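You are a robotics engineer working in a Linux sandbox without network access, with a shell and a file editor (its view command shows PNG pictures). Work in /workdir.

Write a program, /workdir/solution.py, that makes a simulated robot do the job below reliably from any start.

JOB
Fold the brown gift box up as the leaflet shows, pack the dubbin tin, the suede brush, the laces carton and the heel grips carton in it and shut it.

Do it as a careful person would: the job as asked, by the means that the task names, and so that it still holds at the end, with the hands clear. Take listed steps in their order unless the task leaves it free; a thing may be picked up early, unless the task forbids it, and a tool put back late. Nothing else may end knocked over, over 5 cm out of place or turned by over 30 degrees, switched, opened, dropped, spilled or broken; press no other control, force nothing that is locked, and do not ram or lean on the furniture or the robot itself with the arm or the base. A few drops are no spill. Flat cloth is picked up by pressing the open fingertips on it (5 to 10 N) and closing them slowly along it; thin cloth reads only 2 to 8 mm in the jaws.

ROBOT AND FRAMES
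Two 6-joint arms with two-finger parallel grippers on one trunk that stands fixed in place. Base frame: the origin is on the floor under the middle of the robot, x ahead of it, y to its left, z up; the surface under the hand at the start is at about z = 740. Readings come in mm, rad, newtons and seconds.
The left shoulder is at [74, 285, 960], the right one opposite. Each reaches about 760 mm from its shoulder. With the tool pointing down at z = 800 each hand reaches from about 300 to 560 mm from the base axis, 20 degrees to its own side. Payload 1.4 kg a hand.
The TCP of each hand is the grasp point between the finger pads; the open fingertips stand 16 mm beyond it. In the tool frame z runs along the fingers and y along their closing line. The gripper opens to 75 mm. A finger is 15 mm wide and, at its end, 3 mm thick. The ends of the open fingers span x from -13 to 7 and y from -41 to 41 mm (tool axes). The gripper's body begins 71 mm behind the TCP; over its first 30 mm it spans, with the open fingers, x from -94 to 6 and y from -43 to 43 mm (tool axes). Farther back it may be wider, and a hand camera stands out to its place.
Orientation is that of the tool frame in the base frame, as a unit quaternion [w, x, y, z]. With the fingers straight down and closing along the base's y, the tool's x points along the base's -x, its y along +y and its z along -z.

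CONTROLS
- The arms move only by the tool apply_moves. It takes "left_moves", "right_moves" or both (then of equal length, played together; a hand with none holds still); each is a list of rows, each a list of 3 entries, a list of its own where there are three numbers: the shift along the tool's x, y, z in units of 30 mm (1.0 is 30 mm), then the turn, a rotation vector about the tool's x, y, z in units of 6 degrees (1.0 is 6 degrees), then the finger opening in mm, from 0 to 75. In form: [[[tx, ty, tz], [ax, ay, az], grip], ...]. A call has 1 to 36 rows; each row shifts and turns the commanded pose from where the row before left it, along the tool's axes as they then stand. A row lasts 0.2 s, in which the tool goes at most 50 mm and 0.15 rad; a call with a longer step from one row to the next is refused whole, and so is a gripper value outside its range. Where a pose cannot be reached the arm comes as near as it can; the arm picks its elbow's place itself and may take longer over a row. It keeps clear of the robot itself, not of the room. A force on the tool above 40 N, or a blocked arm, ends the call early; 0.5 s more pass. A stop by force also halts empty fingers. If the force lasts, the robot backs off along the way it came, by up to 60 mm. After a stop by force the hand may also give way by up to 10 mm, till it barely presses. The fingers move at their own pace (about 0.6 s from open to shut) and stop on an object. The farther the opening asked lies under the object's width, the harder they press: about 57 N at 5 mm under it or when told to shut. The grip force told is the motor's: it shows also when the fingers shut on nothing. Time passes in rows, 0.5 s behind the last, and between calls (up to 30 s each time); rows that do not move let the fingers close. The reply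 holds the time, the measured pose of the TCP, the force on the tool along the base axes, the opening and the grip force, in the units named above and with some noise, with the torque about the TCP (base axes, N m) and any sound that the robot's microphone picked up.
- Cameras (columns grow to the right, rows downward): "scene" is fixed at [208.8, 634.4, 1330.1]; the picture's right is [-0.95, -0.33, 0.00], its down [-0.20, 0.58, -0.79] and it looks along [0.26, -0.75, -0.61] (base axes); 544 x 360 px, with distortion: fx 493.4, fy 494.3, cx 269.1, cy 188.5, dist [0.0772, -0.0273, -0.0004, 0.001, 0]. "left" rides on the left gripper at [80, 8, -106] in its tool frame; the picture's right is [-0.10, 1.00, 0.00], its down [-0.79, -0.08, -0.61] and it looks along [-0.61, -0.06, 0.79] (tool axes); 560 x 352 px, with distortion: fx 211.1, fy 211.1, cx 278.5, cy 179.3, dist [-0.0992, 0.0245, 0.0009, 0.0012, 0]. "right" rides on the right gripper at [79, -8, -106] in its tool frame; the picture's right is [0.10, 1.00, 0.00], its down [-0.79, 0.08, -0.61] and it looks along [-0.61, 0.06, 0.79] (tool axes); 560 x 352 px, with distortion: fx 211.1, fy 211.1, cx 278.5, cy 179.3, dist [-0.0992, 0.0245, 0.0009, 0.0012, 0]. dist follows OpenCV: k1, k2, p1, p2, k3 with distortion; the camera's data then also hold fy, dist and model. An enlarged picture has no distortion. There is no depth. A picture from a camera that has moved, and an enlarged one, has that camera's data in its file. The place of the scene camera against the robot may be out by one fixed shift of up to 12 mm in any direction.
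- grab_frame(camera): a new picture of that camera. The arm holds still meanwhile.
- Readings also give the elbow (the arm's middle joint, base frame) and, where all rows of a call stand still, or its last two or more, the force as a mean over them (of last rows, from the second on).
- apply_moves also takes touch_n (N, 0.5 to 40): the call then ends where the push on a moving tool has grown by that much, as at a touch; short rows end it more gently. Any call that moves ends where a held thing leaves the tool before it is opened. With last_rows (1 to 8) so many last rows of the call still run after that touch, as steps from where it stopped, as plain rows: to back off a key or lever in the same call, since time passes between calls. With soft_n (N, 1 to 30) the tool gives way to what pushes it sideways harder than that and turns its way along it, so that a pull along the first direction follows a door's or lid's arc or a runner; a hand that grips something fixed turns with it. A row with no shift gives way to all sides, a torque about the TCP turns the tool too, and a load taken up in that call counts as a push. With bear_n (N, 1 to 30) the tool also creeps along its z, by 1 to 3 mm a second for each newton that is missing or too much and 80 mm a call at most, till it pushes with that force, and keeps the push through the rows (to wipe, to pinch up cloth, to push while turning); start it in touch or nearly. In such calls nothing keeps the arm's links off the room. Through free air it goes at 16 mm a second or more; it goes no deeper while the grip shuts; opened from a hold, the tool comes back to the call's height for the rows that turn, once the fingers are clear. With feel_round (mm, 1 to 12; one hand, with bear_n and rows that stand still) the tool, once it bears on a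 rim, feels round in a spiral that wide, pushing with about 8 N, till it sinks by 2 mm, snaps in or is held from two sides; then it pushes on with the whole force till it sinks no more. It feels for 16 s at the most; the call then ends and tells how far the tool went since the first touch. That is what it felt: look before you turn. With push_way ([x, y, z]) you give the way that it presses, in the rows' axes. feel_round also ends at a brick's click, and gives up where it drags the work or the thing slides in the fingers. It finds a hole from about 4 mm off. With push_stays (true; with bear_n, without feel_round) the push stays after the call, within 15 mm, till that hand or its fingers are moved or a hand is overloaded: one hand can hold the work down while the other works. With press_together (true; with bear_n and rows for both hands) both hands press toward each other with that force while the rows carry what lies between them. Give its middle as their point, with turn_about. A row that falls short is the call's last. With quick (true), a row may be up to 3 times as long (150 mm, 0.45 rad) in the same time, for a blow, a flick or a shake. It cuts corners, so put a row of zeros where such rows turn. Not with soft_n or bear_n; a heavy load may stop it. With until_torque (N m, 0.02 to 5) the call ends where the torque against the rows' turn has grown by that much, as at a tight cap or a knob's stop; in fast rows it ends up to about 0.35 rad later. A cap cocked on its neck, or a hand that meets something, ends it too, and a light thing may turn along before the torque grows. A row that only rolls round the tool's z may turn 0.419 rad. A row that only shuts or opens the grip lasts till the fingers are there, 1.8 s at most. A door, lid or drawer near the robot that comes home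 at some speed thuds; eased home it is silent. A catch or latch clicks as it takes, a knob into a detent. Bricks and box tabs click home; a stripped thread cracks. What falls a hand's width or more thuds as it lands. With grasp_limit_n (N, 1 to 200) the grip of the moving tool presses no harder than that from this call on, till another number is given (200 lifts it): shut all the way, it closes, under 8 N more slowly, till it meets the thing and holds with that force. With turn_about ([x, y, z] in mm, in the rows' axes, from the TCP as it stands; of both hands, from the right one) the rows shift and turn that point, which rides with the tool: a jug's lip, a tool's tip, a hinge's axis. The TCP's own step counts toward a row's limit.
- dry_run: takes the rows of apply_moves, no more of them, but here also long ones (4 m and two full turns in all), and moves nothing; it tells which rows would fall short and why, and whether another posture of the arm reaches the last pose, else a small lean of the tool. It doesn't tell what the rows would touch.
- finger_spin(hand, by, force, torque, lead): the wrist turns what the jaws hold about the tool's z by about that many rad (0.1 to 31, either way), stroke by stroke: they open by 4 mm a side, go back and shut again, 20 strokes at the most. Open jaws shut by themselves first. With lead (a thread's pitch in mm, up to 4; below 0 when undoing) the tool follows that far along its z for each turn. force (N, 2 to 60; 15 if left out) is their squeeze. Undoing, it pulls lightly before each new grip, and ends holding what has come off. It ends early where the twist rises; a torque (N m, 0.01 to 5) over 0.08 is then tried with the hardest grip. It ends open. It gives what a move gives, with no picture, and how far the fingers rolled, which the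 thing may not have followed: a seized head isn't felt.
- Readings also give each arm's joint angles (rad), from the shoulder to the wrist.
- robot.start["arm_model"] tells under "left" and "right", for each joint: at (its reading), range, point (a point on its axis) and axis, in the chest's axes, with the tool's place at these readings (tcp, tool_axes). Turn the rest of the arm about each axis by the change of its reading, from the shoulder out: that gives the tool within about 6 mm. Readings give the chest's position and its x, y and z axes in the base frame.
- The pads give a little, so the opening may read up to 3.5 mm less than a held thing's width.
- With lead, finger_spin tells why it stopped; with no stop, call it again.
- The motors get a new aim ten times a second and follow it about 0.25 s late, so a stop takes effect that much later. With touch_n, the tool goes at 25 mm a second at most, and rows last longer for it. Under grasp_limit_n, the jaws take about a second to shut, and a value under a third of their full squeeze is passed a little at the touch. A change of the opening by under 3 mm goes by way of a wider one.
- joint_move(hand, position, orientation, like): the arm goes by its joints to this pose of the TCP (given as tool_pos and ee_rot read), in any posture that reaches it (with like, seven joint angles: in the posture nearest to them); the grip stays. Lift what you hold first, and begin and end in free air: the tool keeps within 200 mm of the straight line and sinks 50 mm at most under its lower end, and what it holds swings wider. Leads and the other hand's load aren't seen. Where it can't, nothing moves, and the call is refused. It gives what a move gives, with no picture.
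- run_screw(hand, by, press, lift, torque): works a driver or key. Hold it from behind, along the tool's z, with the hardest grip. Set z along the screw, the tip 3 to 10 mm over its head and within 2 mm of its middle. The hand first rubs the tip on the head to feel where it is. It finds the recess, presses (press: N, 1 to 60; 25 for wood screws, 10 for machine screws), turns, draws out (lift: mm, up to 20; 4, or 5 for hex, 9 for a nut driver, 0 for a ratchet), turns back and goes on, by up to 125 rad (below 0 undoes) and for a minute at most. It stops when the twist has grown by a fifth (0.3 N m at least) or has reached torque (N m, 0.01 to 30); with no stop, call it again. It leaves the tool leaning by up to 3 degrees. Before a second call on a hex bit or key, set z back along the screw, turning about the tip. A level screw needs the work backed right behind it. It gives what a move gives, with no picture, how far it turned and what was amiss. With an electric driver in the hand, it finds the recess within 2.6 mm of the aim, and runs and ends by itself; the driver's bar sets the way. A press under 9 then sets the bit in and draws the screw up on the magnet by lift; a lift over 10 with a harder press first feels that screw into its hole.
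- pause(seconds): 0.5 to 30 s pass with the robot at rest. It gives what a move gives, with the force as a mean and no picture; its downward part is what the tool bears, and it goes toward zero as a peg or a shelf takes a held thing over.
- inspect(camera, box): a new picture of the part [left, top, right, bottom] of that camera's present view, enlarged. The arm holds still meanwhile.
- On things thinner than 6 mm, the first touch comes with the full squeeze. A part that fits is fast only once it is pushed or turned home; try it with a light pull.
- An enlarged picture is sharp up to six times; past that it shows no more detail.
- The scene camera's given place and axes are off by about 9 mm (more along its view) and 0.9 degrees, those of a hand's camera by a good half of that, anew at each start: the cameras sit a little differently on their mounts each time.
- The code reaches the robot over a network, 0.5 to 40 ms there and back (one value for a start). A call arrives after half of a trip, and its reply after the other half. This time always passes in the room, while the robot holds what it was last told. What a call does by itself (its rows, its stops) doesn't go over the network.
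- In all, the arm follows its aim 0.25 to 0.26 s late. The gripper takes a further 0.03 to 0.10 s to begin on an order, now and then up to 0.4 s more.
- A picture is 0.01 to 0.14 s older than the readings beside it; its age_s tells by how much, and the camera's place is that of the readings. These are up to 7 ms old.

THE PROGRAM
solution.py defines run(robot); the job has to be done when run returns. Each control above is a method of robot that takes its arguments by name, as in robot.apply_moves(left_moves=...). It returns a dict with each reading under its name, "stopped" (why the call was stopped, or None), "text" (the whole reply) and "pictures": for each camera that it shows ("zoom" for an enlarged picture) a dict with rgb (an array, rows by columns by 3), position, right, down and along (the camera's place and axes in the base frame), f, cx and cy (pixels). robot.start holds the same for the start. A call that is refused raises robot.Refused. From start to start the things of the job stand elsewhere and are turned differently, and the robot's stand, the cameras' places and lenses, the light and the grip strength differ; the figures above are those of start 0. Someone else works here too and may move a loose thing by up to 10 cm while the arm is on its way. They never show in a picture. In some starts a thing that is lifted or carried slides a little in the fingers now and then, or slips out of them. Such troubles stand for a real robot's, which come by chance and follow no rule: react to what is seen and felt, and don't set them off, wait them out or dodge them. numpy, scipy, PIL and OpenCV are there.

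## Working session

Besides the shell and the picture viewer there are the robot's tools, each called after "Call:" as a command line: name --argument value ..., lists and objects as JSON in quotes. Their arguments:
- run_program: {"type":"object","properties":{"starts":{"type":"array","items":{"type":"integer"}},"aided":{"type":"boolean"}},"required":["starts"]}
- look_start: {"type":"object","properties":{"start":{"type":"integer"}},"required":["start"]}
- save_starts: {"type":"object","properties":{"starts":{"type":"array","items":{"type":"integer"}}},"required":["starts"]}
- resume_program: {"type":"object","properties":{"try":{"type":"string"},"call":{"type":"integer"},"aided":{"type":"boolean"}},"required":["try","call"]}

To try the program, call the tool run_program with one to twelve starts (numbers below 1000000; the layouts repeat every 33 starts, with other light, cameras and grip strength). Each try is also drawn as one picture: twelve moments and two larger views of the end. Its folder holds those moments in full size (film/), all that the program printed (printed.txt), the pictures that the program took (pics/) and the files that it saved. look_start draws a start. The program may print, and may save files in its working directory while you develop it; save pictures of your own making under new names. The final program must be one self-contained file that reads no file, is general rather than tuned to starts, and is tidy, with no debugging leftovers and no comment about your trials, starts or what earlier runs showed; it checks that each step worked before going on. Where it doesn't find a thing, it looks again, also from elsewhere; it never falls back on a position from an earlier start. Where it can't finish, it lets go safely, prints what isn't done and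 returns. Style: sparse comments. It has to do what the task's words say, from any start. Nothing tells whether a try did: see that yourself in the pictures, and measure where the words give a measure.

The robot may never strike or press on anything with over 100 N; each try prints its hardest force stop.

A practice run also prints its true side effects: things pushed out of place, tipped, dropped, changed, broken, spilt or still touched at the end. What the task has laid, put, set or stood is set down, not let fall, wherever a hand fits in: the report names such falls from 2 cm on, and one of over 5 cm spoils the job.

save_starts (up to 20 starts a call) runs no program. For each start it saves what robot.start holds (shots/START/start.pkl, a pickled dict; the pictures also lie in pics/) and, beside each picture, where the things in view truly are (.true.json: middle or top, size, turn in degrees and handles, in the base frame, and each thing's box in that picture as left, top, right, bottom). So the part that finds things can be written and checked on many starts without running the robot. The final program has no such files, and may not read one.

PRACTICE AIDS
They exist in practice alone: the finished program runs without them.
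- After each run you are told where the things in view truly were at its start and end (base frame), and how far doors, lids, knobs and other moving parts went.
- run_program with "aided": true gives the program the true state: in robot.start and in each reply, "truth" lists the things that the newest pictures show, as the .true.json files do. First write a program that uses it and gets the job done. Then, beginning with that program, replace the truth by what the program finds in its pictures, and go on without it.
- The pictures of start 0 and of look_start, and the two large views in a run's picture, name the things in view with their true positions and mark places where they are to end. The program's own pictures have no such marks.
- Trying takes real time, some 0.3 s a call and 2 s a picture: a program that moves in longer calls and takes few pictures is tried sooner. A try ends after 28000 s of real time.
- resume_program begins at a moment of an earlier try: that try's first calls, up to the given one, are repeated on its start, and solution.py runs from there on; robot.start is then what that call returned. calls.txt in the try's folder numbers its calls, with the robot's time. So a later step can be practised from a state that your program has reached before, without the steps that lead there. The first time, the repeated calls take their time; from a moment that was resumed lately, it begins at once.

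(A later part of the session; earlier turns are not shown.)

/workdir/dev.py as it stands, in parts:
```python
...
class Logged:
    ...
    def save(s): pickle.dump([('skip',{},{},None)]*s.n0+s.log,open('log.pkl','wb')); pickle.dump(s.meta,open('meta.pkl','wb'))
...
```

Call:
run_program --starts '[273,241,242,243,244,245,246,247,248,249]'

```text
start 273: the program ran to its end; ended at 1360 s after 640 calls; force stops 0; side effects: none; picture: runs/093_start273/film.png
truly, at the start (base frame, mm): brown gift box middle [425.0, -47.0, 741.0], turned -100.0 degrees; dubbin tin middle [694.0, 100.0, 751.0], turned 32.0 degrees; brown gift box inside top [427.0, -48.0, 743.0], turned -100.0 degrees; suede brush middle [387.0, 214.0, 753.0], turned -109.0 degrees; laces carton middle [394.0, -270.0, 749.0], turned 88.0 degrees; heel grips carton middle [484.0, -351.0, 749.0], turned -156.0 degrees; brown gift box left front ear middle [358.0, 90.0, 741.0], turned to -0.0 degrees (shut 90.0, open 0.0); brown gift box wall top middle [313.0, -27.0, 741.0], turned to -0.0 degrees (shut 90.0, open 0.0); brown gift box inner wall middle [289.0, -22.0, 741.0], turned to 0.0 degrees (shut 90.0, open 0.0); brown gift box front wall middle [337.0, -31.0, 741.0], turned to -0.0 degrees (shut 90.0, open 0.0); brown gift box left side middle [447.0, 74.0, 741.0], turned to 0.0 degrees (shut 90.0, open 0.0); brown gift box right front ear middle [313.0, -152.0, 741.0], turned to -0.0 degrees (shut 90.0, open 0.0); brown gift box right side middle [403.0, -168.0, 741.0], turned to 0.0 degrees (shut 90.0, open 0.0); brown gift box left back ear middle [535.0, 58.0, 741.0], turned to 0.0 degrees (shut 90.0, open 0.0); brown gift box back wall middle [513.0, -63.0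, 741.0], turned to -0.0 degrees (shut 90.0, open 0.0); brown gift box right back ear middle [490.0, -184.0, 741.0], turned to 0.0 degrees (shut 90.0, open 0.0)
truly, at the end (base frame, mm): brown gift box middle [429.0, 34.0, 741.0], turned 172.0 degrees; dubbin tin middle [379.0, 62.0, 754.0], turned -37.0 degrees; brown gift box inside top [428.0, 32.0, 743.0], turned 172.0 degrees; suede brush middle [479.0, 61.0, 756.0], turned 170.0 degrees; laces carton middle [383.0, 4.0, 752.0], turned -7.0 degrees; skate wheel middle [342.0, 377.0, 776.0], turned 0.0 degrees; thumb nut middle [423.0, 362.0, 756.0], turned -90.0 degrees; yellow cone cushion middle [423.0, 417.0, 754.0], turned -90.0 degrees; toe stop middle [485.0, 362.0, 769.0], turned -90.0 degrees; parts board middle [463.0, 417.0, 759.0], turned -90.0 degrees; cushion washer middle [488.0, 417.0, 760.0], turned -90.0 degrees; brown gift box right front ear middle [364.0, 108.0, 763.0], turned to 89.5 degrees (shut 90.0, open 0.0); brown gift box wall top middle [438.0, 98.0, 785.0], turned to 89.8 degrees (shut 90.0, open 0.0); brown gift box right side middle [328.0, 48.0, 763.0], turned to 89.8 degrees (shut 90.0, open 0.0); brown gift box front wall middle [438.0, 101.0, 763.0], turned to 89.3 degrees (shut 90.0, open 0.0); brown gift box right lid wing middle [331.0, 42.0, 765.0], turned to 87.9 degrees (shut 90.0, open 0.0)
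truly, parts that move: brown gift box left front ear turns from 90 (shut) to 0 (open) degrees: -0 at the start, -14 to 138 on the way, 89.5 at the end; brown gift box wall top turns from 90 (shut) to 0 (open) degrees: -0 at the start, -0.4 to 98.4 on the way, 89.8 at the end; brown gift box inner wall turns from 90 (shut) to 0 (open) degrees: 0 at the start, 0 to 110 on the way, 89.5 at the end; brown gift box front wall turns from 90 (shut) to 0 (open) degrees: -0 at the start, -7.4 to 94.8 on the way, 89.3 at the end; brown gift box left side turns from 90 (shut) to 0 (open) degrees: 0 at the start, 0 to 141 on the way, 89.8 at the end; brown gift box right front ear turns from 90 (shut) to 0 (open) degrees: -0 at the start, -8 to 142.6 on the way, 89.5 at the end; brown gift box right side turns from 90 (shut) to 0 (open) degrees: 0 at the start, 0 to 138.2 on the way, 89.8 at the end; brown gift box left back ear turns from 90 (shut) to 0 (open) degrees: 0 at the start, -14 to 139.8 on the way, 89.3 at the end
Could not fold the left back ear in: the ('back ear', 1) has sprung back.
The box is folded, packed and shut.

start 241: the program ran to its end; ended at 1475 s after 719 calls; force stops 0; side effects: none; picture: runs/093_start241/film.png
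truly, at the start (base frame, mm): brown gift box middle [451.0, -93.0, 741.0], turned -107.0 degrees; dubbin tin middle [588.0, 233.0, 751.0], turned -174.0 degrees; brown gift box inside top [452.0, -94.0, 743.0], turned -107.0 degrees; suede brush middle [501.0, 173.0, 753.0], turned 59.0 degrees; laces carton middle [547.0, -423.0, 749.0], turned 158.0 degrees; heel grips carton middle [504.0, -334.0, 749.0], turned -52.0 degrees; skate wheel middle [392.0, 407.0, 776.0], turned 0.0 degrees; brown gift box right front ear middle [328.0, -184.0, 741.0], turned to -0.0 degrees (shut 90.0, open 0.0); skate wheel middle [392.0, 327.0, 776.0], turned 0.0 degrees; brown gift box right side middle [415.0, -211.0, 741.0], turned to 0.0 degrees (shut 90.0, open 0.0); blue barrel cushion middle [473.0, 422.0, 754.0], turned -90.0 degrees; yellow cone cushion middle [473.0, 367.0, 754.0], turned -90.0 degrees; brown gift box front wall middle [365.0, -67.0, 741.0], turned to -0.0 degrees (shut 90.0, open 0.0); brown gift box wall top middle [341.0, -60.0, 741.0], turned to -0.0 degrees (shut 90.0, open 0.0); brown gift box right back ear middle [500.0, -236.0, 741.0], turned to 0.0 degrees (shut 90.0, open 0.0); brown gift box inner wall middle [318.0, -53.0, 741.0], turned to -0.0 degrees (shut 90.0, open 0.0)
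truly, at the end (base frame, mm): brown gift box middle [426.0, 5.0, 741.0], turned 170.0 degrees; dubbin tin middle [385.0, 29.0, 754.0], turned -125.0 degrees; brown gift box inside top [425.0, 3.0, 743.0], turned 170.0 degrees; suede brush middle [480.0, 27.0, 756.0], turned -13.0 degrees; laces carton middle [370.0, -24.0, 752.0], turned 171.0 degrees; heel grips carton middle [462.0, -34.0, 752.0], turned -10.0 degrees; skate wheel middle [392.0, 327.0, 776.0], turned 0.0 degrees; skate wheel middle [392.0, 407.0, 776.0], turned 0.0 degrees; thumb nut middle [473.0, 312.0, 756.0], turned -90.0 degrees; yellow cone cushion middle [473.0, 367.0, 754.0], turned -90.0 degrees; blue barrel cushion middle [473.0, 422.0, 754.0], turned -90.0 degrees; parts board middle [513.0, 367.0, 759.0], turned -90.0 degrees; toe stop middle [535.0, 312.0, 769.0], turned -90.0 degrees; brown gift box right front ear middle [364.0, 81.0, 763.0], turned to 89.5 degrees (shut 90.0, open 0.0); cushion washer middle [538.0, 367.0, 760.0], turned -90.0 degrees; cushion washer middle [538.0, 422.0, 760.0], turned -90.0 degrees
truly, parts that move: brown gift box right front ear turns from 90 (shut) to 0 (open) degrees: -0 at the start, -14.5 to 143.2 on the way, 89.5 at the end; brown gift box right side turns from 90 (shut) to 0 (open) degrees: 0 at the start, 0 to 141.3 on the way, 89.7 at the end; brown gift box front wall turns from 90 (shut) to 0 (open) degrees: -0 at the start, -1.8 to 94.6 on the way, 89.3 at the end; brown gift box wall top turns from 90 (shut) to 0 (open) degrees: -0 at the start, -0.4 to 97.9 on the way, 90.1 at the end; brown gift box right back ear turns from 90 (shut) to 0 (open) degrees: 0 at the start, -14.5 to 142.6 on the way, 89.4 at the end; brown gift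 box inner wall turns from 90 (shut) to 0 (open) degrees: -0 at the start, -0 to 110.4 on the way, 88.9 at the end; brown gift box left front ear turns from 90 (shut) to 0 (open) degrees: -0 at the start, -13 to 127 on the way, 89.5 at the end; brown gift box back wall turns from 90 (shut) to 0 (open) degrees: -0 at the start, -1.4 to 90.6 on the way, 87.5 at the end
The box is folded, packed and shut.

start 242: the program ran to its end; ended at 1544 s after 730 calls; force stops 1, the hardest at 40 N; side effects: none; picture: runs/093_start242/film.png
truly, at the start (base frame, mm): brown gift box middle [400.0, -72.0, 741.0], turned -73.0 degrees; dubbin tin middle [493.0, 233.0, 751.0], turned -117.0 degrees; brown gift box inside top [401.0, -71.0, 743.0], turned -73.0 degrees; suede brush middle [508.0, 144.0, 753.0], turned 1.0 degrees; laces carton middle [632.0, -300.0, 749.0], turned 87.0 degrees; heel grips carton middle [442.0, -303.0, 749.0], turned 159.0 degrees; skate wheel middle [342.0, 457.0, 776.0], turned 0.0 degrees; skate wheel middle [342.0, 377.0, 776.0], turned 0.0 degrees; blue barrel cushion middle [423.0, 472.0, 754.0], turned -90.0 degrees; yellow cone cushion middle [423.0, 417.0, 754.0], turned -90.0 degrees; cushion washer middle [488.0, 472.0, 760.0], turned -90.0 degrees; thumb nut middle [423.0, 362.0, 756.0], turned -90.0 degrees; cushion washer middle [488.0, 417.0, 760.0], turned -90.0 degrees; parts board middle [463.0, 417.0, 759.0], turned -90.0 degrees; toe stop middle [485.0, 362.0, 769.0], turned -90.0 degrees; brown gift box inner wall middle [267.0, -112.0, 741.0], turned to -0.0 degrees (shut 90.0, open 0.0)
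truly, at the end (base frame, mm): brown gift box middle [431.0, 50.0, 741.0], turned 172.0 degrees; dubbin tin middle [380.0, 77.0, 754.0], turned -154.0 degrees; brown gift box inside top [431.0, 48.0, 743.0], turned 172.0 degrees; suede brush middle [478.0, 71.0, 756.0], turned -8.0 degrees; laces carton middle [376.0, 19.0, 752.0], turned 173.0 degrees; heel grips carton middle [463.0, 15.0, 752.0], turned 173.0 degrees; skate wheel middle [342.0, 377.0, 776.0], turned 0.0 degrees; skate wheel middle [342.0, 457.0, 776.0], turned 0.0 degrees; thumb nut middle [423.0, 362.0, 756.0], turned -90.0 degrees; yellow cone cushion middle [423.0, 417.0, 754.0], turned -90.0 degrees; blue barrel cushion middle [423.0, 472.0, 754.0], turned -90.0 degrees; toe stop middle [485.0, 362.0, 769.0], turned -90.0 degrees; parts board middle [463.0, 417.0, 759.0], turned -90.0 degrees; brown gift box right front ear middle [366.0, 124.0, 763.0], turned to 89.5 degrees (shut 90.0, open 0.0); cushion washer middle [488.0, 417.0, 760.0], turned -90.0 degrees; cushion washer middle [488.0, 472.0, 760.0], turned -90.0 degrees
truly, parts that move: brown gift box inner wall turns from 90 (shut) to 0 (open) degrees: -0 at the start, -1.1 to 112.6 on the way, 88.8 at the end; brown gift box left back ear turns from 90 (shut) to 0 (open) degrees: 0 at the start, -9.9 to 139.6 on the way, 89.4 at the end; brown gift box left lid wing turns from 90 (shut) to 0 (open) degrees: 0 at the start, 0 to 150.7 on the way, 87.9 at the end; brown gift box left side turns from 90 (shut) to 0 (open) degrees: 0 at the start, 0 to 139.1 on the way, 89.7 at the end; brown gift box wall top turns from 90 (shut) to 0 (open) degrees: -0 at the start, -0.4 to 98.8 on the way, 90.2 at the end; brown gift box right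 front ear turns from 90 (shut) to 0 (open) degrees: -0 at the start, -9.8 to 141.8 on the way, 89.5 at the end; brown gift box front wall turns from 90 (shut) to 0 (open) degrees: -0 at the start, -5.3 to 93.7 on the way, 89.3 at the end; brown gift box right side turns from 90 (shut) to 0 (open) degrees: 0 at the start, 0 to 139.1 on the way, 89.8 at the end
The box is folded, packed and shut.

start 243: the program ran to its end; ended at 1568 s after 784 calls; force stops 1, the hardest at 40 N; side effects: none; picture: runs/093_start243/film.png
truly, at the start (base frame, mm): brown gift box middle [410.0, -38.0, 741.0], turned -59.0 degrees; dubbin tin middle [385.0, 172.0, 751.0], turned 171.0 degrees; brown gift box inside top [412.0, -37.0, 743.0], turned -59.0 degrees; suede brush middle [467.0, 266.0, 753.0], turned -148.0 degrees; laces carton middle [476.0, -274.0, 749.0], turned -39.0 degrees; heel grips carton middle [566.0, -200.0, 749.0], turned 104.0 degrees; brown gift box left side middle [347.0, 68.0, 741.0], turned to 0.0 degrees (shut 90.0, open 0.0); brown gift box left front ear middle [269.0, 21.0, 741.0], turned to -0.0 degrees (shut 90.0, open 0.0); brown gift box left back ear middle [423.0, 113.0, 741.0], turned to 0.0 degrees (shut 90.0, open 0.0); brown gift box inner wall middle [291.0, -109.0, 741.0], turned to 0.0 degrees (shut 90.0, open 0.0); brown gift box wall top middle [312.0, -97.0, 741.0], turned to -0.0 degrees (shut 90.0, open 0.0); brown gift box front wall middle [334.0, -84.0, 741.0], turned to -0.0 degrees (shut 90.0, open 0.0); brown gift box right front ear middle [395.0, -190.0, 741.0], turned to -0.0 degrees (shut 90.0, open 0.0); brown gift box back wall middle [487.0, 8.0, 741.0], turned to -0.0 degrees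 (shut 90.0, open 0.0); brown gift box left lid wing middle [503.0, 149.0, 741.0], turned to 0.0 degrees (shut 90.0, open 0.0); brown gift box right side middle [474.0, -144.0, 741.0], turned to 0.0 degrees (shut 90.0, open 0.0)
truly, at the end (base frame, mm): brown gift box middle [408.0, 62.0, 741.0], turned 172.0 degrees; dubbin tin middle [358.0, 86.0, 754.0], turned 129.0 degrees; brown gift box inside top [408.0, 61.0, 743.0], turned 172.0 degrees; suede brush middle [452.0, 82.0, 756.0], turned 172.0 degrees; heel grips carton middle [437.0, 24.0, 752.0], turned 171.0 degrees; skate wheel middle [342.0, 377.0, 776.0], turned 0.0 degrees; skate wheel middle [342.0, 457.0, 776.0], turned 0.0 degrees; thumb nut middle [423.0, 362.0, 756.0], turned -90.0 degrees; yellow cone cushion middle [423.0, 417.0, 754.0], turned -90.0 degrees; blue barrel cushion middle [423.0, 472.0, 754.0], turned -90.0 degrees; brown gift box right front ear middle [344.0, 137.0, 763.0], turned to 89.5 degrees (shut 90.0, open 0.0); toe stop middle [485.0, 362.0, 769.0], turned -90.0 degrees; parts board middle [463.0, 417.0, 759.0], turned -90.0 degrees; cushion washer middle [488.0, 417.0, 760.0], turned -90.0 degrees; brown gift box right side middle [308.0, 77.0, 763.0], turned to 89.8 degrees (shut 90.0, open 0.0); brown gift box wall top middle [417.0, 126.0, 785.0], turned to 90.0 degrees (shut 90.0, open 0.0)
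truly, parts that move: brown gift box left side turns from 90 (shut) to 0 (open) degrees: 0 at the start, 0 to 139.7 on the way, 89.8 at the end; brown gift box left front ear turns from 90 (shut) to 0 (open) degrees: -0 at the start, -11.2 to 140.1 on the way, 89.5 at the end; brown gift box left back ear turns from 90 (shut) to 0 (open) degrees: 0 at the start, -11.1 to 139.2 on the way, 89.3 at the end; brown gift box inner wall turns from 90 (shut) to 0 (open) degrees: 0 at the start, 0 to 109.2 on the way, 89.1 at the end; brown gift box wall top turns from 90 (shut) to 0 (open) degrees: -0 at the start, -0.5 to 98.6 on the way, 90 at the end; brown gift box front wall turns from 90 (shut) to 0 (open) degrees: -0 at the start, -1.4 to 92.9 on the way, 89.3 at the end; brown gift box right front ear turns from 90 (shut) to 0 (open) degrees: -0 at the start, -6.7 to 142.8 on the way, 89.5 at the end; brown gift box back wall turns from 90 (shut) to 0 (open) degrees: -0 at the start, -0.6 to 90.6 on the way, 87.2 at the end
Could not turn the box: stopped in row 1 (right hand): the force on the tool passed its limit at 40 N (the reading.
Could not fold the left front ear in: the left hand falls short.
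The box is folded, packed and shut.

start 244: the program ran to its end; ended at 1563 s after 793 calls; force stops 3, the hardest at 40 N; side effects: none; picture: runs/093_start244/film.png
truly, at the start (base frame, mm): brown gift box middle [352.0, -33.0, 741.0], turned -97.0 degrees; dubbin tin middle [263.0, 154.0, 751.0], turned -15.0 degrees; brown gift box inside top [354.0, -33.0, 743.0], turned -97.0 degrees; suede brush middle [250.0, 269.0, 753.0], turned 5.0 degrees; laces carton middle [269.0, -244.0, 749.0], turned -139.0 degrees; heel grips carton middle [205.0, -330.0, 749.0], turned 94.0 degrees; brown gift box left front ear middle [277.0, 100.0, 741.0], turned to -0.0 degrees (shut 90.0, open 0.0); brown gift box right side middle [337.0, -155.0, 741.0], turned to 0.0 degrees (shut 90.0, open 0.0); brown gift box right front ear middle [246.0, -144.0, 741.0], turned to 0.0 degrees (shut 90.0, open 0.0); brown gift box front wall middle [264.0, -22.0, 741.0], turned to -0.0 degrees (shut 90.0, open 0.0); brown gift box wall top middle [239.0, -19.0, 741.0], turned to 0.0 degrees (shut 90.0, open 0.0); brown gift box inner wall middle [215.0, -16.0, 741.0], turned to 0.0 degrees (shut 90.0, open 0.0); brown gift box left side middle [368.0, 89.0, 741.0], turned to 0.0 degrees (shut 90.0, open 0.0); brown gift box right back ear middle [425.0, -166.0, 741.0], turned to 0.0 degrees (shut 90.0, open 0.0); brown gift box back wall middle [441.0, -44.0, 741.0], turned to 0.0 degrees (shut 90.0, open 0.0); brown gift box left back ear middle [456.0, 78.0, 741.0], turned to 0.0 degrees (shut 90.0, open 0.0)
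truly, at the end (base frame, mm): brown gift box middle [408.0, 29.0, 741.0], turned 170.0 degrees; dubbin tin middle [359.0, 65.0, 754.0], turned -25.0 degrees; brown gift box inside top [408.0, 28.0, 743.0], turned 170.0 degrees; suede brush middle [454.0, 55.0, 756.0], turned -10.0 degrees; laces carton middle [365.0, 6.0, 752.0], turned 171.0 degrees; heel grips carton middle [443.0, -6.0, 752.0], turned 172.0 degrees; skate wheel middle [242.0, 377.0, 776.0], turned 0.0 degrees; thumb nut middle [323.0, 362.0, 756.0], turned -90.0 degrees; skate wheel middle [242.0, 457.0, 776.0], turned 0.0 degrees; yellow cone cushion middle [323.0, 417.0, 754.0], turned -90.0 degrees; toe stop middle [385.0, 362.0, 769.0], turned -90.0 degrees; blue barrel cushion middle [323.0, 472.0, 754.0], turned -90.0 degrees; parts board middle [363.0, 417.0, 759.0], turned -90.0 degrees; cushion washer middle [388.0, 417.0, 760.0], turned -90.0 degrees; cushion washer middle [388.0, 472.0, 760.0], turned -90.0 degrees; red skate truck middle [464.0, 417.0, 771.0], turned -90.0 degrees
truly, parts that move: brown gift box left front ear turns from 90 (shut) to 0 (open) degrees: -0 at the start, -9.7 to 139.1 on the way, 89.5 at the end; brown gift box right side turns from 90 (shut) to 0 (open) degrees: 0 at the start, 0 to 138.5 on the way, 89.8 at the end; brown gift box right front ear turns from 90 (shut) to 0 (open) degrees: 0 at the start, -8.7 to 143.2 on the way, 89.5 at the end; brown gift box front wall turns from 90 (shut) to 0 (open) degrees: -0 at the start, -2.7 to 93.5 on the way, 89.3 at the end; brown gift box wall top turns from 90 (shut) to 0 (open) degrees: 0 at the start, -0.4 to 98.6 on the way, 89.3 at the end; brown gift box inner wall turns from 90 (shut) to 0 (open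) degrees: 0 at the start, 0 to 110.7 on the way, 89.8 at the end; brown gift box left side turns from 90 (shut) to 0 (open) degrees: 0 at the start, 0 to 139 on the way, 89.6 at the end; brown gift box right back ear turns from 90 (shut) to 0 (open) degrees: 0 at the start, -8.7 to 143.3 on the way, 89.3 at the end
Could not fold the left front ear in: the right hand falls short.
Could not fold the left front ear in: the right hand falls short.
Could not fold the right wing up: stopped in row 6 (right hand): the arm was blocked (hand on something outside); the comman.
Could not pack the suede brush: the suede brush does not get down.
Could not pack the suede brush: the suede brush does not get down.
Could not pack the suede brush: the suede brush does not get down.
Could not pack the suede brush: the suede brush does not get down.
Could not pack the suede brush: the suede brush does not get down.
The box is folded, packed and shut.

start 245: the program ran to its end; ended at 1481 s after 704 calls; force stops 0; side effects: none; picture: runs/093_start245/film.png
truly, at the start (base frame, mm): brown gift box middle [464.0, -114.0, 741.0], turned 72.0 degrees; dubbin tin middle [354.0, 204.0, 751.0], turned 62.0 degrees; brown gift box inside top [462.0, -113.0, 743.0], turned 72.0 degrees; suede brush middle [554.0, 106.0, 753.0], turned 33.0 degrees; laces carton middle [398.0, -344.0, 749.0], turned -140.0 degrees; heel grips carton middle [279.0, -286.0, 749.0], turned -49.0 degrees; brown gift box right lid wing middle [332.0, 49.0, 741.0], turned to 0.0 degrees (shut 90.0, open 0.0); brown gift box lid flap middle [224.0, -34.0, 741.0], turned to 0.0 degrees (shut 90.0, open 0.0); brown gift box left side middle [425.0, -231.0, 741.0], turned to 0.0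 degrees (shut 90.0, open 0.0); brown gift box lid middle [299.0, -59.0, 741.0], turned to -0.0 degrees (shut 90.0, open 0.0); brown gift box left back ear middle [341.0, -203.0, 741.0], turned to 0.0 degrees (shut 90.0, open 0.0); brown gift box right back ear middle [418.0, 31.0, 741.0], turned to 0.0 degrees (shut 90.0, open 0.0); brown gift box left front ear middle [512.0, -259.0, 741.0], turned to -0.0 degrees (shut 90.0, open 0.0); brown gift box back wall middle [379.0, -86.0, 741.0], turned to -0.0 degrees (shut 90.0, open 0.0); brown gift box left lid wing middle [261.0, -166.0, 741.0], turned to 0.0 degrees (shut 90.0, open 0.0); brown gift box right side middle [503.0, 3.0, 741.0], turned to 0.0 degrees (shut 90.0, open 0.0)
truly, at the end (base frame, mm): brown gift box middle [371.0, -21.0, 741.0], turned 169.0 degrees; dubbin tin middle [322.0, 14.0, 754.0], turned 20.0 degrees; brown gift box inside top [370.0, -23.0, 743.0], turned 169.0 degrees; suede brush middle [411.0, 2.0, 756.0], turned -11.0 degrees; laces carton middle [323.0, -46.0, 752.0], turned 172.0 degrees; heel grips carton middle [403.0, -54.0, 752.0], turned -11.0 degrees; skate wheel middle [292.0, 327.0, 776.0], turned 0.0 degrees; thumb nut middle [373.0, 312.0, 756.0], turned -90.0 degrees; yellow cone cushion middle [373.0, 367.0, 754.0], turned -90.0 degrees; toe stop middle [435.0, 312.0, 769.0], turned -90.0 degrees; parts board middle [413.0, 367.0, 759.0], turned -90.0 degrees; cushion washer middle [438.0, 367.0, 760.0], turned -90.0 degrees; brown gift box right back ear middle [283.0, -70.0, 763.0], turned to 89.3 degrees (shut 90.0, open 0.0); brown gift box back wall middle [358.0, -88.0, 763.0], turned to 87.2 degrees (shut 90.0, open 0.0); red skate truck middle [514.0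, 367.0, 771.0], turned -90.0 degrees; brown gift box right front ear middle [310.0, 56.0, 763.0], turned to 89.5 degrees (shut 90.0, open 0.0)
truly, parts that move: brown gift box right lid wing turns from 90 (shut) to 0 (open) degrees: 0 at the start, 0 to 157 on the way, 91.4 at the end; brown gift box lid flap turns from 90 (shut) to 0 (open) degrees: 0 at the start, 0 to 110.9 on the way, 83.6 at the end; brown gift box left side turns from 90 (shut) to 0 (open) degrees: 0 at the start, 0 to 138.2 on the way, 89.1 at the end; brown gift box lid turns from 90 (shut) to 0 (open) degrees: -0 at the start, -0.3 to 95.8 on the way, 95.8 at the end; brown gift box left back ear turns from 90 (shut) to 0 (open) degrees: 0 at the start, -8 to 138.8 on the way, 89.3 at the end; brown gift box right back ear turns from 90 (shut) to 0 (open) degrees: 0 at the start, -3.9 to 142.4 on the way, 89.3 at the end; brown gift box left front ear turns from 90 (shut) to 0 (open) degrees: -0 at the start, -8 to 129.8 on the way, 89.5 at the end; brown gift box back wall turns from 90 (shut) to 0 (open) degrees: -0 at the start, -1 to 90.6 on the way, 87.2 at the end
Could not fold the left front ear in: the right hand falls short.
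The box is folded, packed and shut.

start 246: the program ran to its end; ended at 1267 s after 598 calls; force stops 0; side effects: none; picture: runs/093_start246/film.png
truly, at the start (base frame, mm): brown gift box middle [417.0, -44.0, 741.0], turned -120.0 degrees; dubbin tin middle [388.0, 156.0, 751.0], turned 110.0 degrees; brown gift box inside top [419.0, -45.0, 743.0], turned -120.0 degrees; suede brush middle [322.0, 272.0, 753.0], turned 172.0 degrees; laces carton middle [299.0, -256.0, 749.0], turned 114.0 degrees; heel grips carton middle [465.0, -339.0, 749.0], turned -133.0 degrees; brown gift box left front ear middle [399.0, 108.0, 741.0], turned to -0.0 degrees (shut 90.0, open 0.0); brown gift box inner wall middle [297.0, 24.0, 742.0], turned to -0.0 degrees (shut 90.0, open 0.0); brown gift box wall top middle [318.0, 12.0, 741.0], turned to -0.0 degrees (shut 90.0, open 0.0); brown gift box front wall middle [340.0, 0.0, 741.0], turned to -0.0 degrees (shut 90.0, open 0.0); brown gift box right side middle [356.0, -151.0, 741.0], turned to 0.0 degrees (shut 90.0, open 0.0); brown gift box right back ear middle [433.0, -195.0, 741.0], turned to 0.0 degrees (shut 90.0, open 0.0); brown gift box left side middle [478.0, 63.0, 741.0], turned to 0.0 degrees (shut 90.0, open 0.0); brown gift box right front ear middle [277.0, -106.0, 741.0], turned to -0.0 degrees (shut 90.0, open 0.0); brown gift box right lid wing middle [514.0, -230.0, 741.0], turned to 0.0 degrees (shut 90.0, open 0.0); brown gift box back wall middle [495.0, -89.0, 741.0], turned to 0.0 degrees (shut 90.0, open 0.0)
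truly, at the end (base frame, mm): brown gift box middle [433.0, 29.0, 741.0], turned 168.0 degrees; dubbin tin middle [388.0, 64.0, 754.0], turned 71.0 degrees; brown gift box inside top [433.0, 27.0, 743.0], turned 168.0 degrees; suede brush middle [479.0, 53.0, 756.0], turned 169.0 degrees; laces carton middle [386.0, 7.0, 752.0], turned 167.0 degrees; heel grips carton middle [456.0, -10.0, 752.0], turned 168.0 degrees; skate wheel middle [292.0, 377.0, 776.0], turned 0.0 degrees; skate wheel middle [292.0, 457.0, 776.0], turned 0.0 degrees; thumb nut middle [373.0, 362.0, 756.0], turned -90.0 degrees; yellow cone cushion middle [373.0, 417.0, 754.0], turned -90.0 degrees; toe stop middle [435.0, 362.0, 769.0], turned -90.0 degrees; blue barrel cushion middle [373.0, 472.0, 754.0], turned -90.0 degrees; parts board middle [413.0, 417.0, 759.0], turned -90.0 degrees; cushion washer middle [438.0, 417.0, 760.0], turned -90.0 degrees; cushion washer middle [438.0, 472.0, 760.0], turned -90.0 degrees; brown gift box right front ear middle [374.0, 108.0, 763.0], turned to 89.5 degrees (shut 90.0, open 0.0)
truly, parts that move: brown gift box left front ear turns from 90 (shut) to 0 (open) degrees: -0 at the start, -13 to 139.2 on the way, 89.5 at the end; brown gift box inner wall turns from 90 (shut) to 0 (open) degrees: -0 at the start, -0 to 109.6 on the way, 88.8 at the end; brown gift box wall top turns from 90 (shut) to 0 (open) degrees: -0 at the start, -0.4 to 98.6 on the way, 90.3 at the end; brown gift box front wall turns from 90 (shut) to 0 (open) degrees: -0 at the start, -2.1 to 92.4 on the way, 89.3 at the end; brown gift box right side turns from 90 (shut) to 0 (open) degrees: 0 at the start, 0 to 142.8 on the way, 89.8 at the end; brown gift box right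 back ear turns from 90 (shut) to 0 (open) degrees: 0 at the start, -19.3 to 144 on the way, 89.3 at the end; brown gift box left side turns from 90 (shut) to 0 (open) degrees: 0 at the start, 0 to 140.5 on the way, 89.8 at the end; brown gift box right front ear turns from 90 (shut) to 0 (open) degrees: -0 at the start, -19.4 to 142.6 on the way, 89.5 at the end
The box is folded, packed and shut.

start 247: the program ran to its end; ended at 1424 s after 670 calls; force stops 0; side effects: none; picture: runs/093_start247/film.png
truly, at the start (base frame, mm): brown gift box middle [356.0, -104.0, 741.0], turned -91.0 degrees; dubbin tin middle [329.0, 202.0, 751.0], turned -132.0 degrees; brown gift box inside top [358.0, -104.0, 743.0], turned -91.0 degrees; suede brush middle [516.0, 87.0, 753.0], turned 54.0 degrees; laces carton middle [403.0, -363.0, 749.0], turned -78.0 degrees; heel grips carton middle [571.0, -320.0, 749.0], turned 142.0 degrees; brown gift box right side middle [354.0, -227.0, 741.0], turned to 0.0 degrees (shut 90.0, open 0.0); brown gift box left front ear middle [267.0, 20.0, 741.0], turned to -0.0 degrees (shut 90.0, open 0.0); brown gift box right front ear middle [263.0, -226.0, 741.0], turned to -0.0 degrees (shut 90.0, open 0.0); brown gift box left side middle [358.0, 19.0, 741.0], turned to 0.0 degrees (shut 90.0, open 0.0); brown gift box right back ear middle [443.0, -229.0, 741.0], turned to 0.0 degrees (shut 90.0, open 0.0); brown gift box front wall middle [267.0, -103.0, 741.0], turned to -0.0 degrees (shut 90.0, open 0.0); brown gift box wall top middle [242.0, -102.0, 741.0], turned to -0.0 degrees (shut 90.0, open 0.0); brown gift box inner wall middle [218.0, -102.0, 741.0], turned to -0.0 degrees (shut 90.0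, open 0.0); brown gift box left back ear middle [447.0, 17.0, 741.0], turned to 0.0 degrees (shut 90.0, open 0.0); brown gift box back wall middle [445.0, -106.0, 741.0], turned to -0.0 degrees (shut 90.0, open 0.0)
truly, at the end (base frame, mm): brown gift box middle [400.0, 1.0, 741.0], turned 168.0 degrees; dubbin tin middle [350.0, 32.0, 754.0], turned -144.0 degrees; brown gift box inside top [400.0, -1.0, 743.0], turned 168.0 degrees; suede brush middle [441.0, 26.0, 756.0], turned -12.0 degrees; laces carton middle [353.0, -24.0, 752.0], turned -12.0 degrees; heel grips carton middle [435.0, -38.0, 752.0], turned 168.0 degrees; skate wheel middle [292.0, 327.0, 776.0], turned 0.0 degrees; skate wheel middle [292.0, 407.0, 776.0], turned 0.0 degrees; thumb nut middle [373.0, 312.0, 756.0], turned -90.0 degrees; yellow cone cushion middle [373.0, 367.0, 754.0], turned -90.0 degrees; blue barrel cushion middle [373.0, 422.0, 754.0], turned -90.0 degrees; toe stop middle [435.0, 312.0, 769.0], turned -90.0 degrees; parts board middle [413.0, 367.0, 759.0], turned -90.0 degrees; cushion washer middle [438.0, 367.0, 760.0], turned -90.0 degrees; cushion washer middle [438.0, 422.0, 760.0], turned -90.0 degrees; red skate truck middle [514.0, 367.0, 771.0], turned -90.0 degrees
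truly, parts that move: brown gift box right side turns from 90 (shut) to 0 (open) degrees: 0 at the start, 0 to 142.7 on the way, 89.8 at the end; brown gift box left front ear turns from 90 (shut) to 0 (open) degrees: -0 at the start, -12.5 to 139.2 on the way, 89.5 at the end; brown gift box right front ear turns from 90 (shut) to 0 (open) degrees: -0 at the start, -19.2 to 143.4 on the way, 89.5 at the end; brown gift box left side turns from 90 (shut) to 0 (open) degrees: 0 at the start, 0 to 140.3 on the way, 89.7 at the end; brown gift box right back ear turns from 90 (shut) to 0 (open) degrees: 0 at the start, -19.2 to 142.6 on the way, 90 at the end; brown gift box front wall turns from 90 (shut) to 0 (open) degrees: -0 at the start, -2.2 to 92.3 on the way, 89.3 at the end; brown gift box wall top turns from 90 (shut) to 0 (open) degrees: -0 at the start, -0.3 to 98.3 on the way, 89.6 at the end; brown gift box inner wall turns from 90 (shut) to 0 (open) degrees: -0 at the start, -0 to 110.1 on the way, 89.4 at the end
The box is folded, packed and shut.

start 248: the program ran to its end; ended at 1465 s after 733 calls; force stops 0; side effects: none; picture: runs/093_start248/film.png
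truly, at the start (base frame, mm): brown gift box middle [391.0, -85.0, 741.0], turned -76.0 degrees; dubbin tin middle [293.0, 154.0, 751.0], turned -166.0 degrees; brown gift box inside top [393.0, -85.0, 743.0], turned -76.0 degrees; suede brush middle [549.0, 218.0, 753.0], turned 53.0 degrees; laces carton middle [556.0, -293.0, 749.0], turned -59.0 degrees; heel grips carton middle [420.0, -397.0, 749.0], turned 37.0 degrees; brown gift box left front ear middle [273.0, 13.0, 741.0], turned to -0.0 degrees (shut 90.0, open 0.0); brown gift box right front ear middle [331.0, -226.0, 741.0], turned to -0.0 degrees (shut 90.0, open 0.0); brown gift box right side middle [420.0, -205.0, 741.0], turned to 0.0 degrees (shut 90.0, open 0.0); brown gift box left side middle [362.0, 34.0, 741.0], turned to 0.0 degrees (shut 90.0, open 0.0); brown gift box front wall middle [304.0, -106.0, 741.0], turned to -0.0 degrees (shut 90.0, open 0.0); brown gift box wall top middle [280.0, -112.0, 741.0], turned to -0.0 degrees (shut 90.0, open 0.0); brown gift box inner wall middle [256.0, -118.0, 741.0], turned to 0.0 degrees (shut 90.0, open 0.0); brown gift box right back ear middle [506.0, -184.0, 741.0], turned to 0.0 degrees (shut 90.0, open 0.0); brown gift box left back ear middle [448.0, 55.0, 741.0], turned to 0.0 degrees (shut 90.0, open 0.0); brown gift box back wall middle [478.0, -64.0, 741.0], turned to -0.0 degrees (shut 90.0, open 0.0)
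truly, at the end (base frame, mm): brown gift box middle [397.0, 37.0, 741.0], turned 170.0 degrees; dubbin tin middle [347.0, 65.0, 754.0], turned 109.0 degrees; brown gift box inside top [396.0, 36.0, 743.0], turned 170.0 degrees; suede brush middle [443.0, 59.0, 756.0], turned -9.0 degrees; laces carton middle [346.0, 6.0, 752.0], turned -7.0 degrees; skate wheel middle [292.0, 327.0, 776.0], turned 0.0 degrees; thumb nut middle [373.0, 312.0, 756.0], turned -90.0 degrees; yellow cone cushion middle [373.0, 367.0, 754.0], turned -90.0 degrees; blue barrel cushion middle [373.0, 422.0, 754.0], turned -90.0 degrees; parts board middle [413.0, 367.0, 759.0], turned -90.0 degrees; toe stop middle [435.0, 312.0, 769.0], turned -90.0 degrees; cushion washer middle [438.0, 367.0, 760.0], turned -90.0 degrees; cushion washer middle [438.0, 422.0, 760.0], turned -90.0 degrees; brown gift box right front ear middle [334.0, 113.0, 763.0], turned to 89.5 degrees (shut 90.0, open 0.0); red skate truck middle [514.0, 367.0, 771.0], turned -90.0 degrees; brown gift box wall top middle [408.0, 101.0, 785.0], turned to 89.1 degrees (shut 90.0, open 0.0)
truly, parts that move: brown gift box left front ear turns from 90 (shut) to 0 (open) degrees: -0 at the start, -8.4 to 128.5 on the way, 89.5 at the end; brown gift box right front ear turns from 90 (shut) to 0 (open) degrees: -0 at the start, -10 to 143.4 on the way, 89.5 at the end; brown gift box right side turns from 90 (shut) to 0 (open) degrees: 0 at the start, 0 to 139.2 on the way, 89.8 at the end; brown gift box left side turns from 90 (shut) to 0 (open) degrees: 0 at the start, 0 to 138.4 on the way, 89.1 at the end; brown gift box front wall turns from 90 (shut) to 0 (open) degrees: -0 at the start, -1.1 to 94.9 on the way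, 89.3 at the end; brown gift box wall top turns from 90 (shut) to 0 (open) degrees: -0 at the start, -0.4 to 97.5 on the way, 89.1 at the end; brown gift box inner wall turns from 90 (shut) to 0 (open) degrees: 0 at the start, 0 to 109.7 on the way, 90 at the end; brown gift box right back ear turns from 90 (shut) to 0 (open) degrees: 0 at the start, -10 to 142.6 on the way, 89.3 at the end
The box is folded, packed and shut.

start 249: the program ran to its end; ended at 1401 s after 680 calls; force stops 0; side effects: none; picture: runs/093_start249/film.png
truly, at the start (base frame, mm): brown gift box middle [399.0, -87.0, 741.0], turned -101.0 degrees; dubbin tin middle [331.0, 136.0, 751.0], turned 4.0 degrees; brown gift box inside top [401.0, -87.0, 743.0], turned -101.0 degrees; suede brush middle [526.0, 160.0, 753.0], turned 133.0 degrees; laces carton middle [379.0, -297.0, 749.0], turned -121.0 degrees; heel grips carton middle [569.0, -361.0, 749.0], turned -29.0 degrees; brown gift box left front ear middle [332.0, 51.0, 741.0], turned to -0.0 degrees (shut 90.0, open 0.0); brown gift box inner wall middle [263.0, -61.0, 741.0], turned to -0.0 degrees (shut 90.0, open 0.0); brown gift box wall top middle [287.0, -66.0, 741.0], turned to -0.0 degrees (shut 90.0, open 0.0); brown gift box front wall middle [311.0, -70.0, 741.0], turned to -0.0 degrees (shut 90.0, open 0.0); brown gift box left side middle [422.0, 34.0, 741.0], turned to 0.0 degrees (shut 90.0, open 0.0); brown gift box right front ear middle [286.0, -191.0, 741.0], turned to -0.0 degrees (shut 90.0, open 0.0); brown gift box right side middle [376.0, -208.0, 741.0], turned to 0.0 degrees (shut 90.0, open 0.0); brown gift box left back ear middle [509.0, 18.0, 741.0], turned to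 0.0 degrees (shut 90.0, open 0.0); brown gift box back wall middle [487.0, -103.0, 741.0], turned to -0.0 degrees (shut 90.0, open 0.0); brown gift box right back ear middle [463.0, -224.0, 741.0], turned to 0.0 degrees (shut 90.0, open 0.0)
truly, at the end (base frame, mm): brown gift box middle [421.0, 5.0, 741.0], turned 172.0 degrees; dubbin tin middle [370.0, 39.0, 754.0], turned -3.0 degrees; brown gift box inside top [421.0, 3.0, 743.0], turned 172.0 degrees; suede brush middle [465.0, 31.0, 756.0], turned 170.0 degrees; heel grips carton middle [453.0, -38.0, 752.0], turned -9.0 degrees; skate wheel middle [342.0, 327.0, 776.0], turned 0.0 degrees; thumb nut middle [423.0, 312.0, 756.0], turned -90.0 degrees; yellow cone cushion middle [423.0, 367.0, 754.0], turned -90.0 degrees; parts board middle [463.0, 367.0, 759.0], turned -90.0 degrees; toe stop middle [485.0, 312.0, 769.0], turned -90.0 degrees; cushion washer middle [488.0, 367.0, 760.0], turned -90.0 degrees; cushion washer middle [488.0, 422.0, 760.0], turned -90.0 degrees; brown gift box right front ear middle [357.0, 80.0, 763.0], turned to 89.5 degrees (shut 90.0, open 0.0); red skate truck middle [564.0, 367.0, 771.0], turned -90.0 degrees; brown gift box right back ear middle [336.0, -47.0, 763.0], turned to 89.3 degrees (shut 90.0, open 0.0); brown gift box wall top middle [431.0, 69.0, 785.0], turned to 89.5 degrees (shut 90.0, open 0.0)
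truly, parts that move: brown gift box left front ear turns from 90 (shut) to 0 (open) degrees: -0 at the start, -13.2 to 129 on the way, 89.5 at the end; brown gift box inner wall turns from 90 (shut) to 0 (open) degrees: -0 at the start, -1.2 to 109.8 on the way, 89.5 at the end; brown gift box wall top turns from 90 (shut) to 0 (open) degrees: -0 at the start, -0.4 to 98.1 on the way, 89.5 at the end; brown gift box front wall turns from 90 (shut) to 0 (open) degrees: -0 at the start, -2.6 to 93.1 on the way, 89.3 at the end; brown gift box left side turns from 90 (shut) to 0 (open) degrees: 0 at the start, 0 to 140.7 on the way, 89.8 at the end; brown gift box right front ear turns from 90 (shut) to 0 (open) degrees: -0 at the start, -12.5 to 142.8 on the way, 89.5 at the end; brown gift box right side turns from 90 (shut) to 0 (open) degrees: 0 at the start, 0 to 140.3 on the way, 89.8 at the end; brown gift box left back ear turns from 90 (shut) to 0 (open) degrees: 0 at the start, -13.2 to 139.4 on the way, 89.3 at the end
The box is folded, packed and shut.
```

```bash
cd /workdir; cat > tmp/ends.py <<'E'
from PIL import Image, ImageDraw
import glob,sys
ds=sorted(glob.glob(f'runs/{sys.argv[1]}_*')); M=Image.new('RGB',(5*400,((len(ds)+4)//5)*520))
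for k,d in enumerate(ds):
    fs=sorted(glob.glob(d+'/pics/*_left.png'),key=lambda f:int(f.split('/')[-1].split('_')[0]))
    fl=sorted(glob.glob(d+'/film/*.png'))
    for j,f in enumerate((fs[-1:],fl[-1:])):
        if not f: continue
        im=Image.open(f[0]).convert('RGB'); im.thumbnail((400,260)); ImageDraw.Draw(im).text((4,4),d[-3:],fill=(0,255,255))
        M.paste(im,((k%5)*400,((k//5)*2+j)*260))
M.save('tmp/m.png')
E
./py tmp/ends.py 093
```

```text
(no output)
```

View /workdir/tmp/m.png

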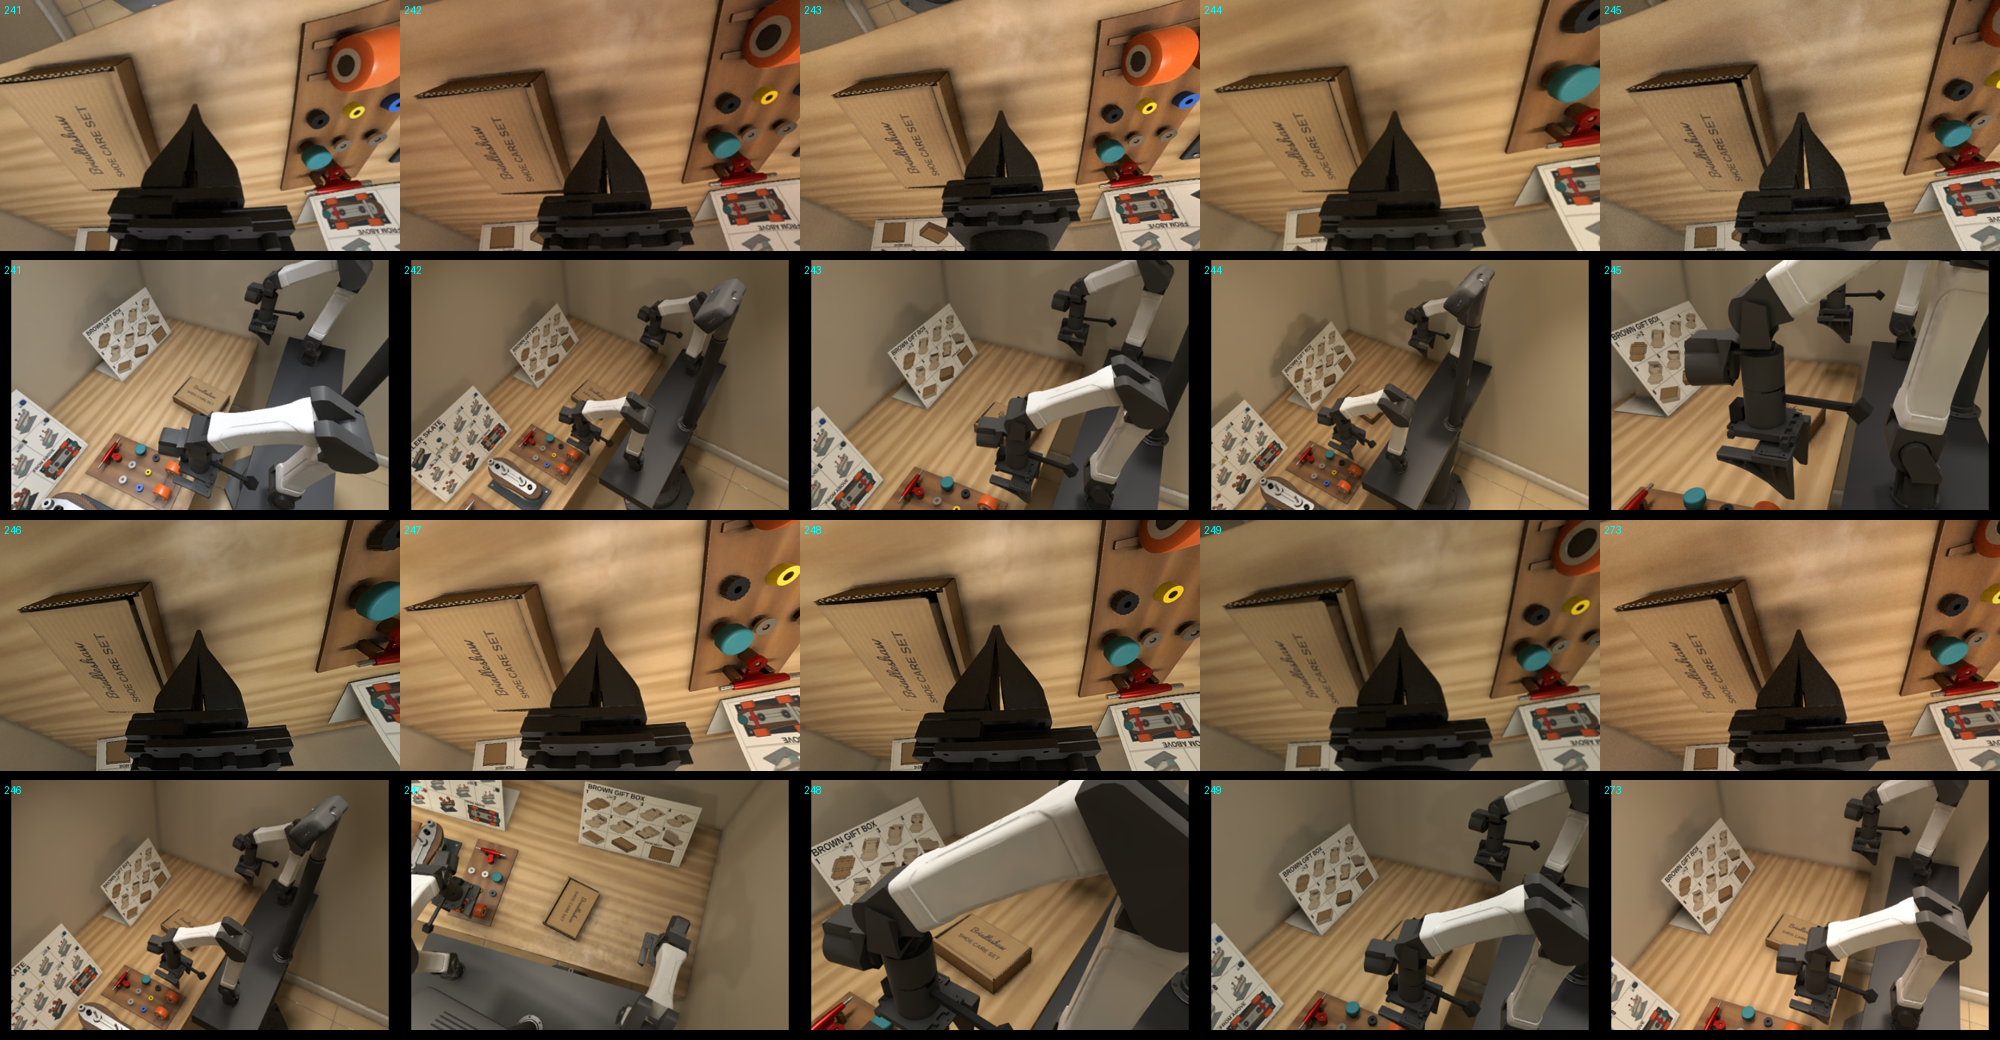

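```bash
cd /workdir; cmp solution.py runs/093_start273/solution.py && echo same-as-tested; grep -n "open(\|#dev\|truth\|pickle" solution.py | head; ./py - <<'E'
from PIL import Image, ImageDraw
import glob
M=Image.new('RGB',(4*480,2*302))
for k,s in enumerate((273,243,248,249)):
    fs=sorted(glob.glob(f'runs/093_start{s}/pics/*_left.png'),key=lambda f:int(f.split('/')[-1].split('_')[0]))
    for j,f in enumerate((fs[-4],fs[-5])):
        im=Image.open(f).convert('RGB').resize((480,302)); ImageDraw.Draw(im).text((4,4),f"{s} {f.split('/')[-1]}",fill=(0,255,255))
        M.paste(im,(k*480,j*302))
M.save('tmp/m.png')
E
```

```text
same-as-tested
```

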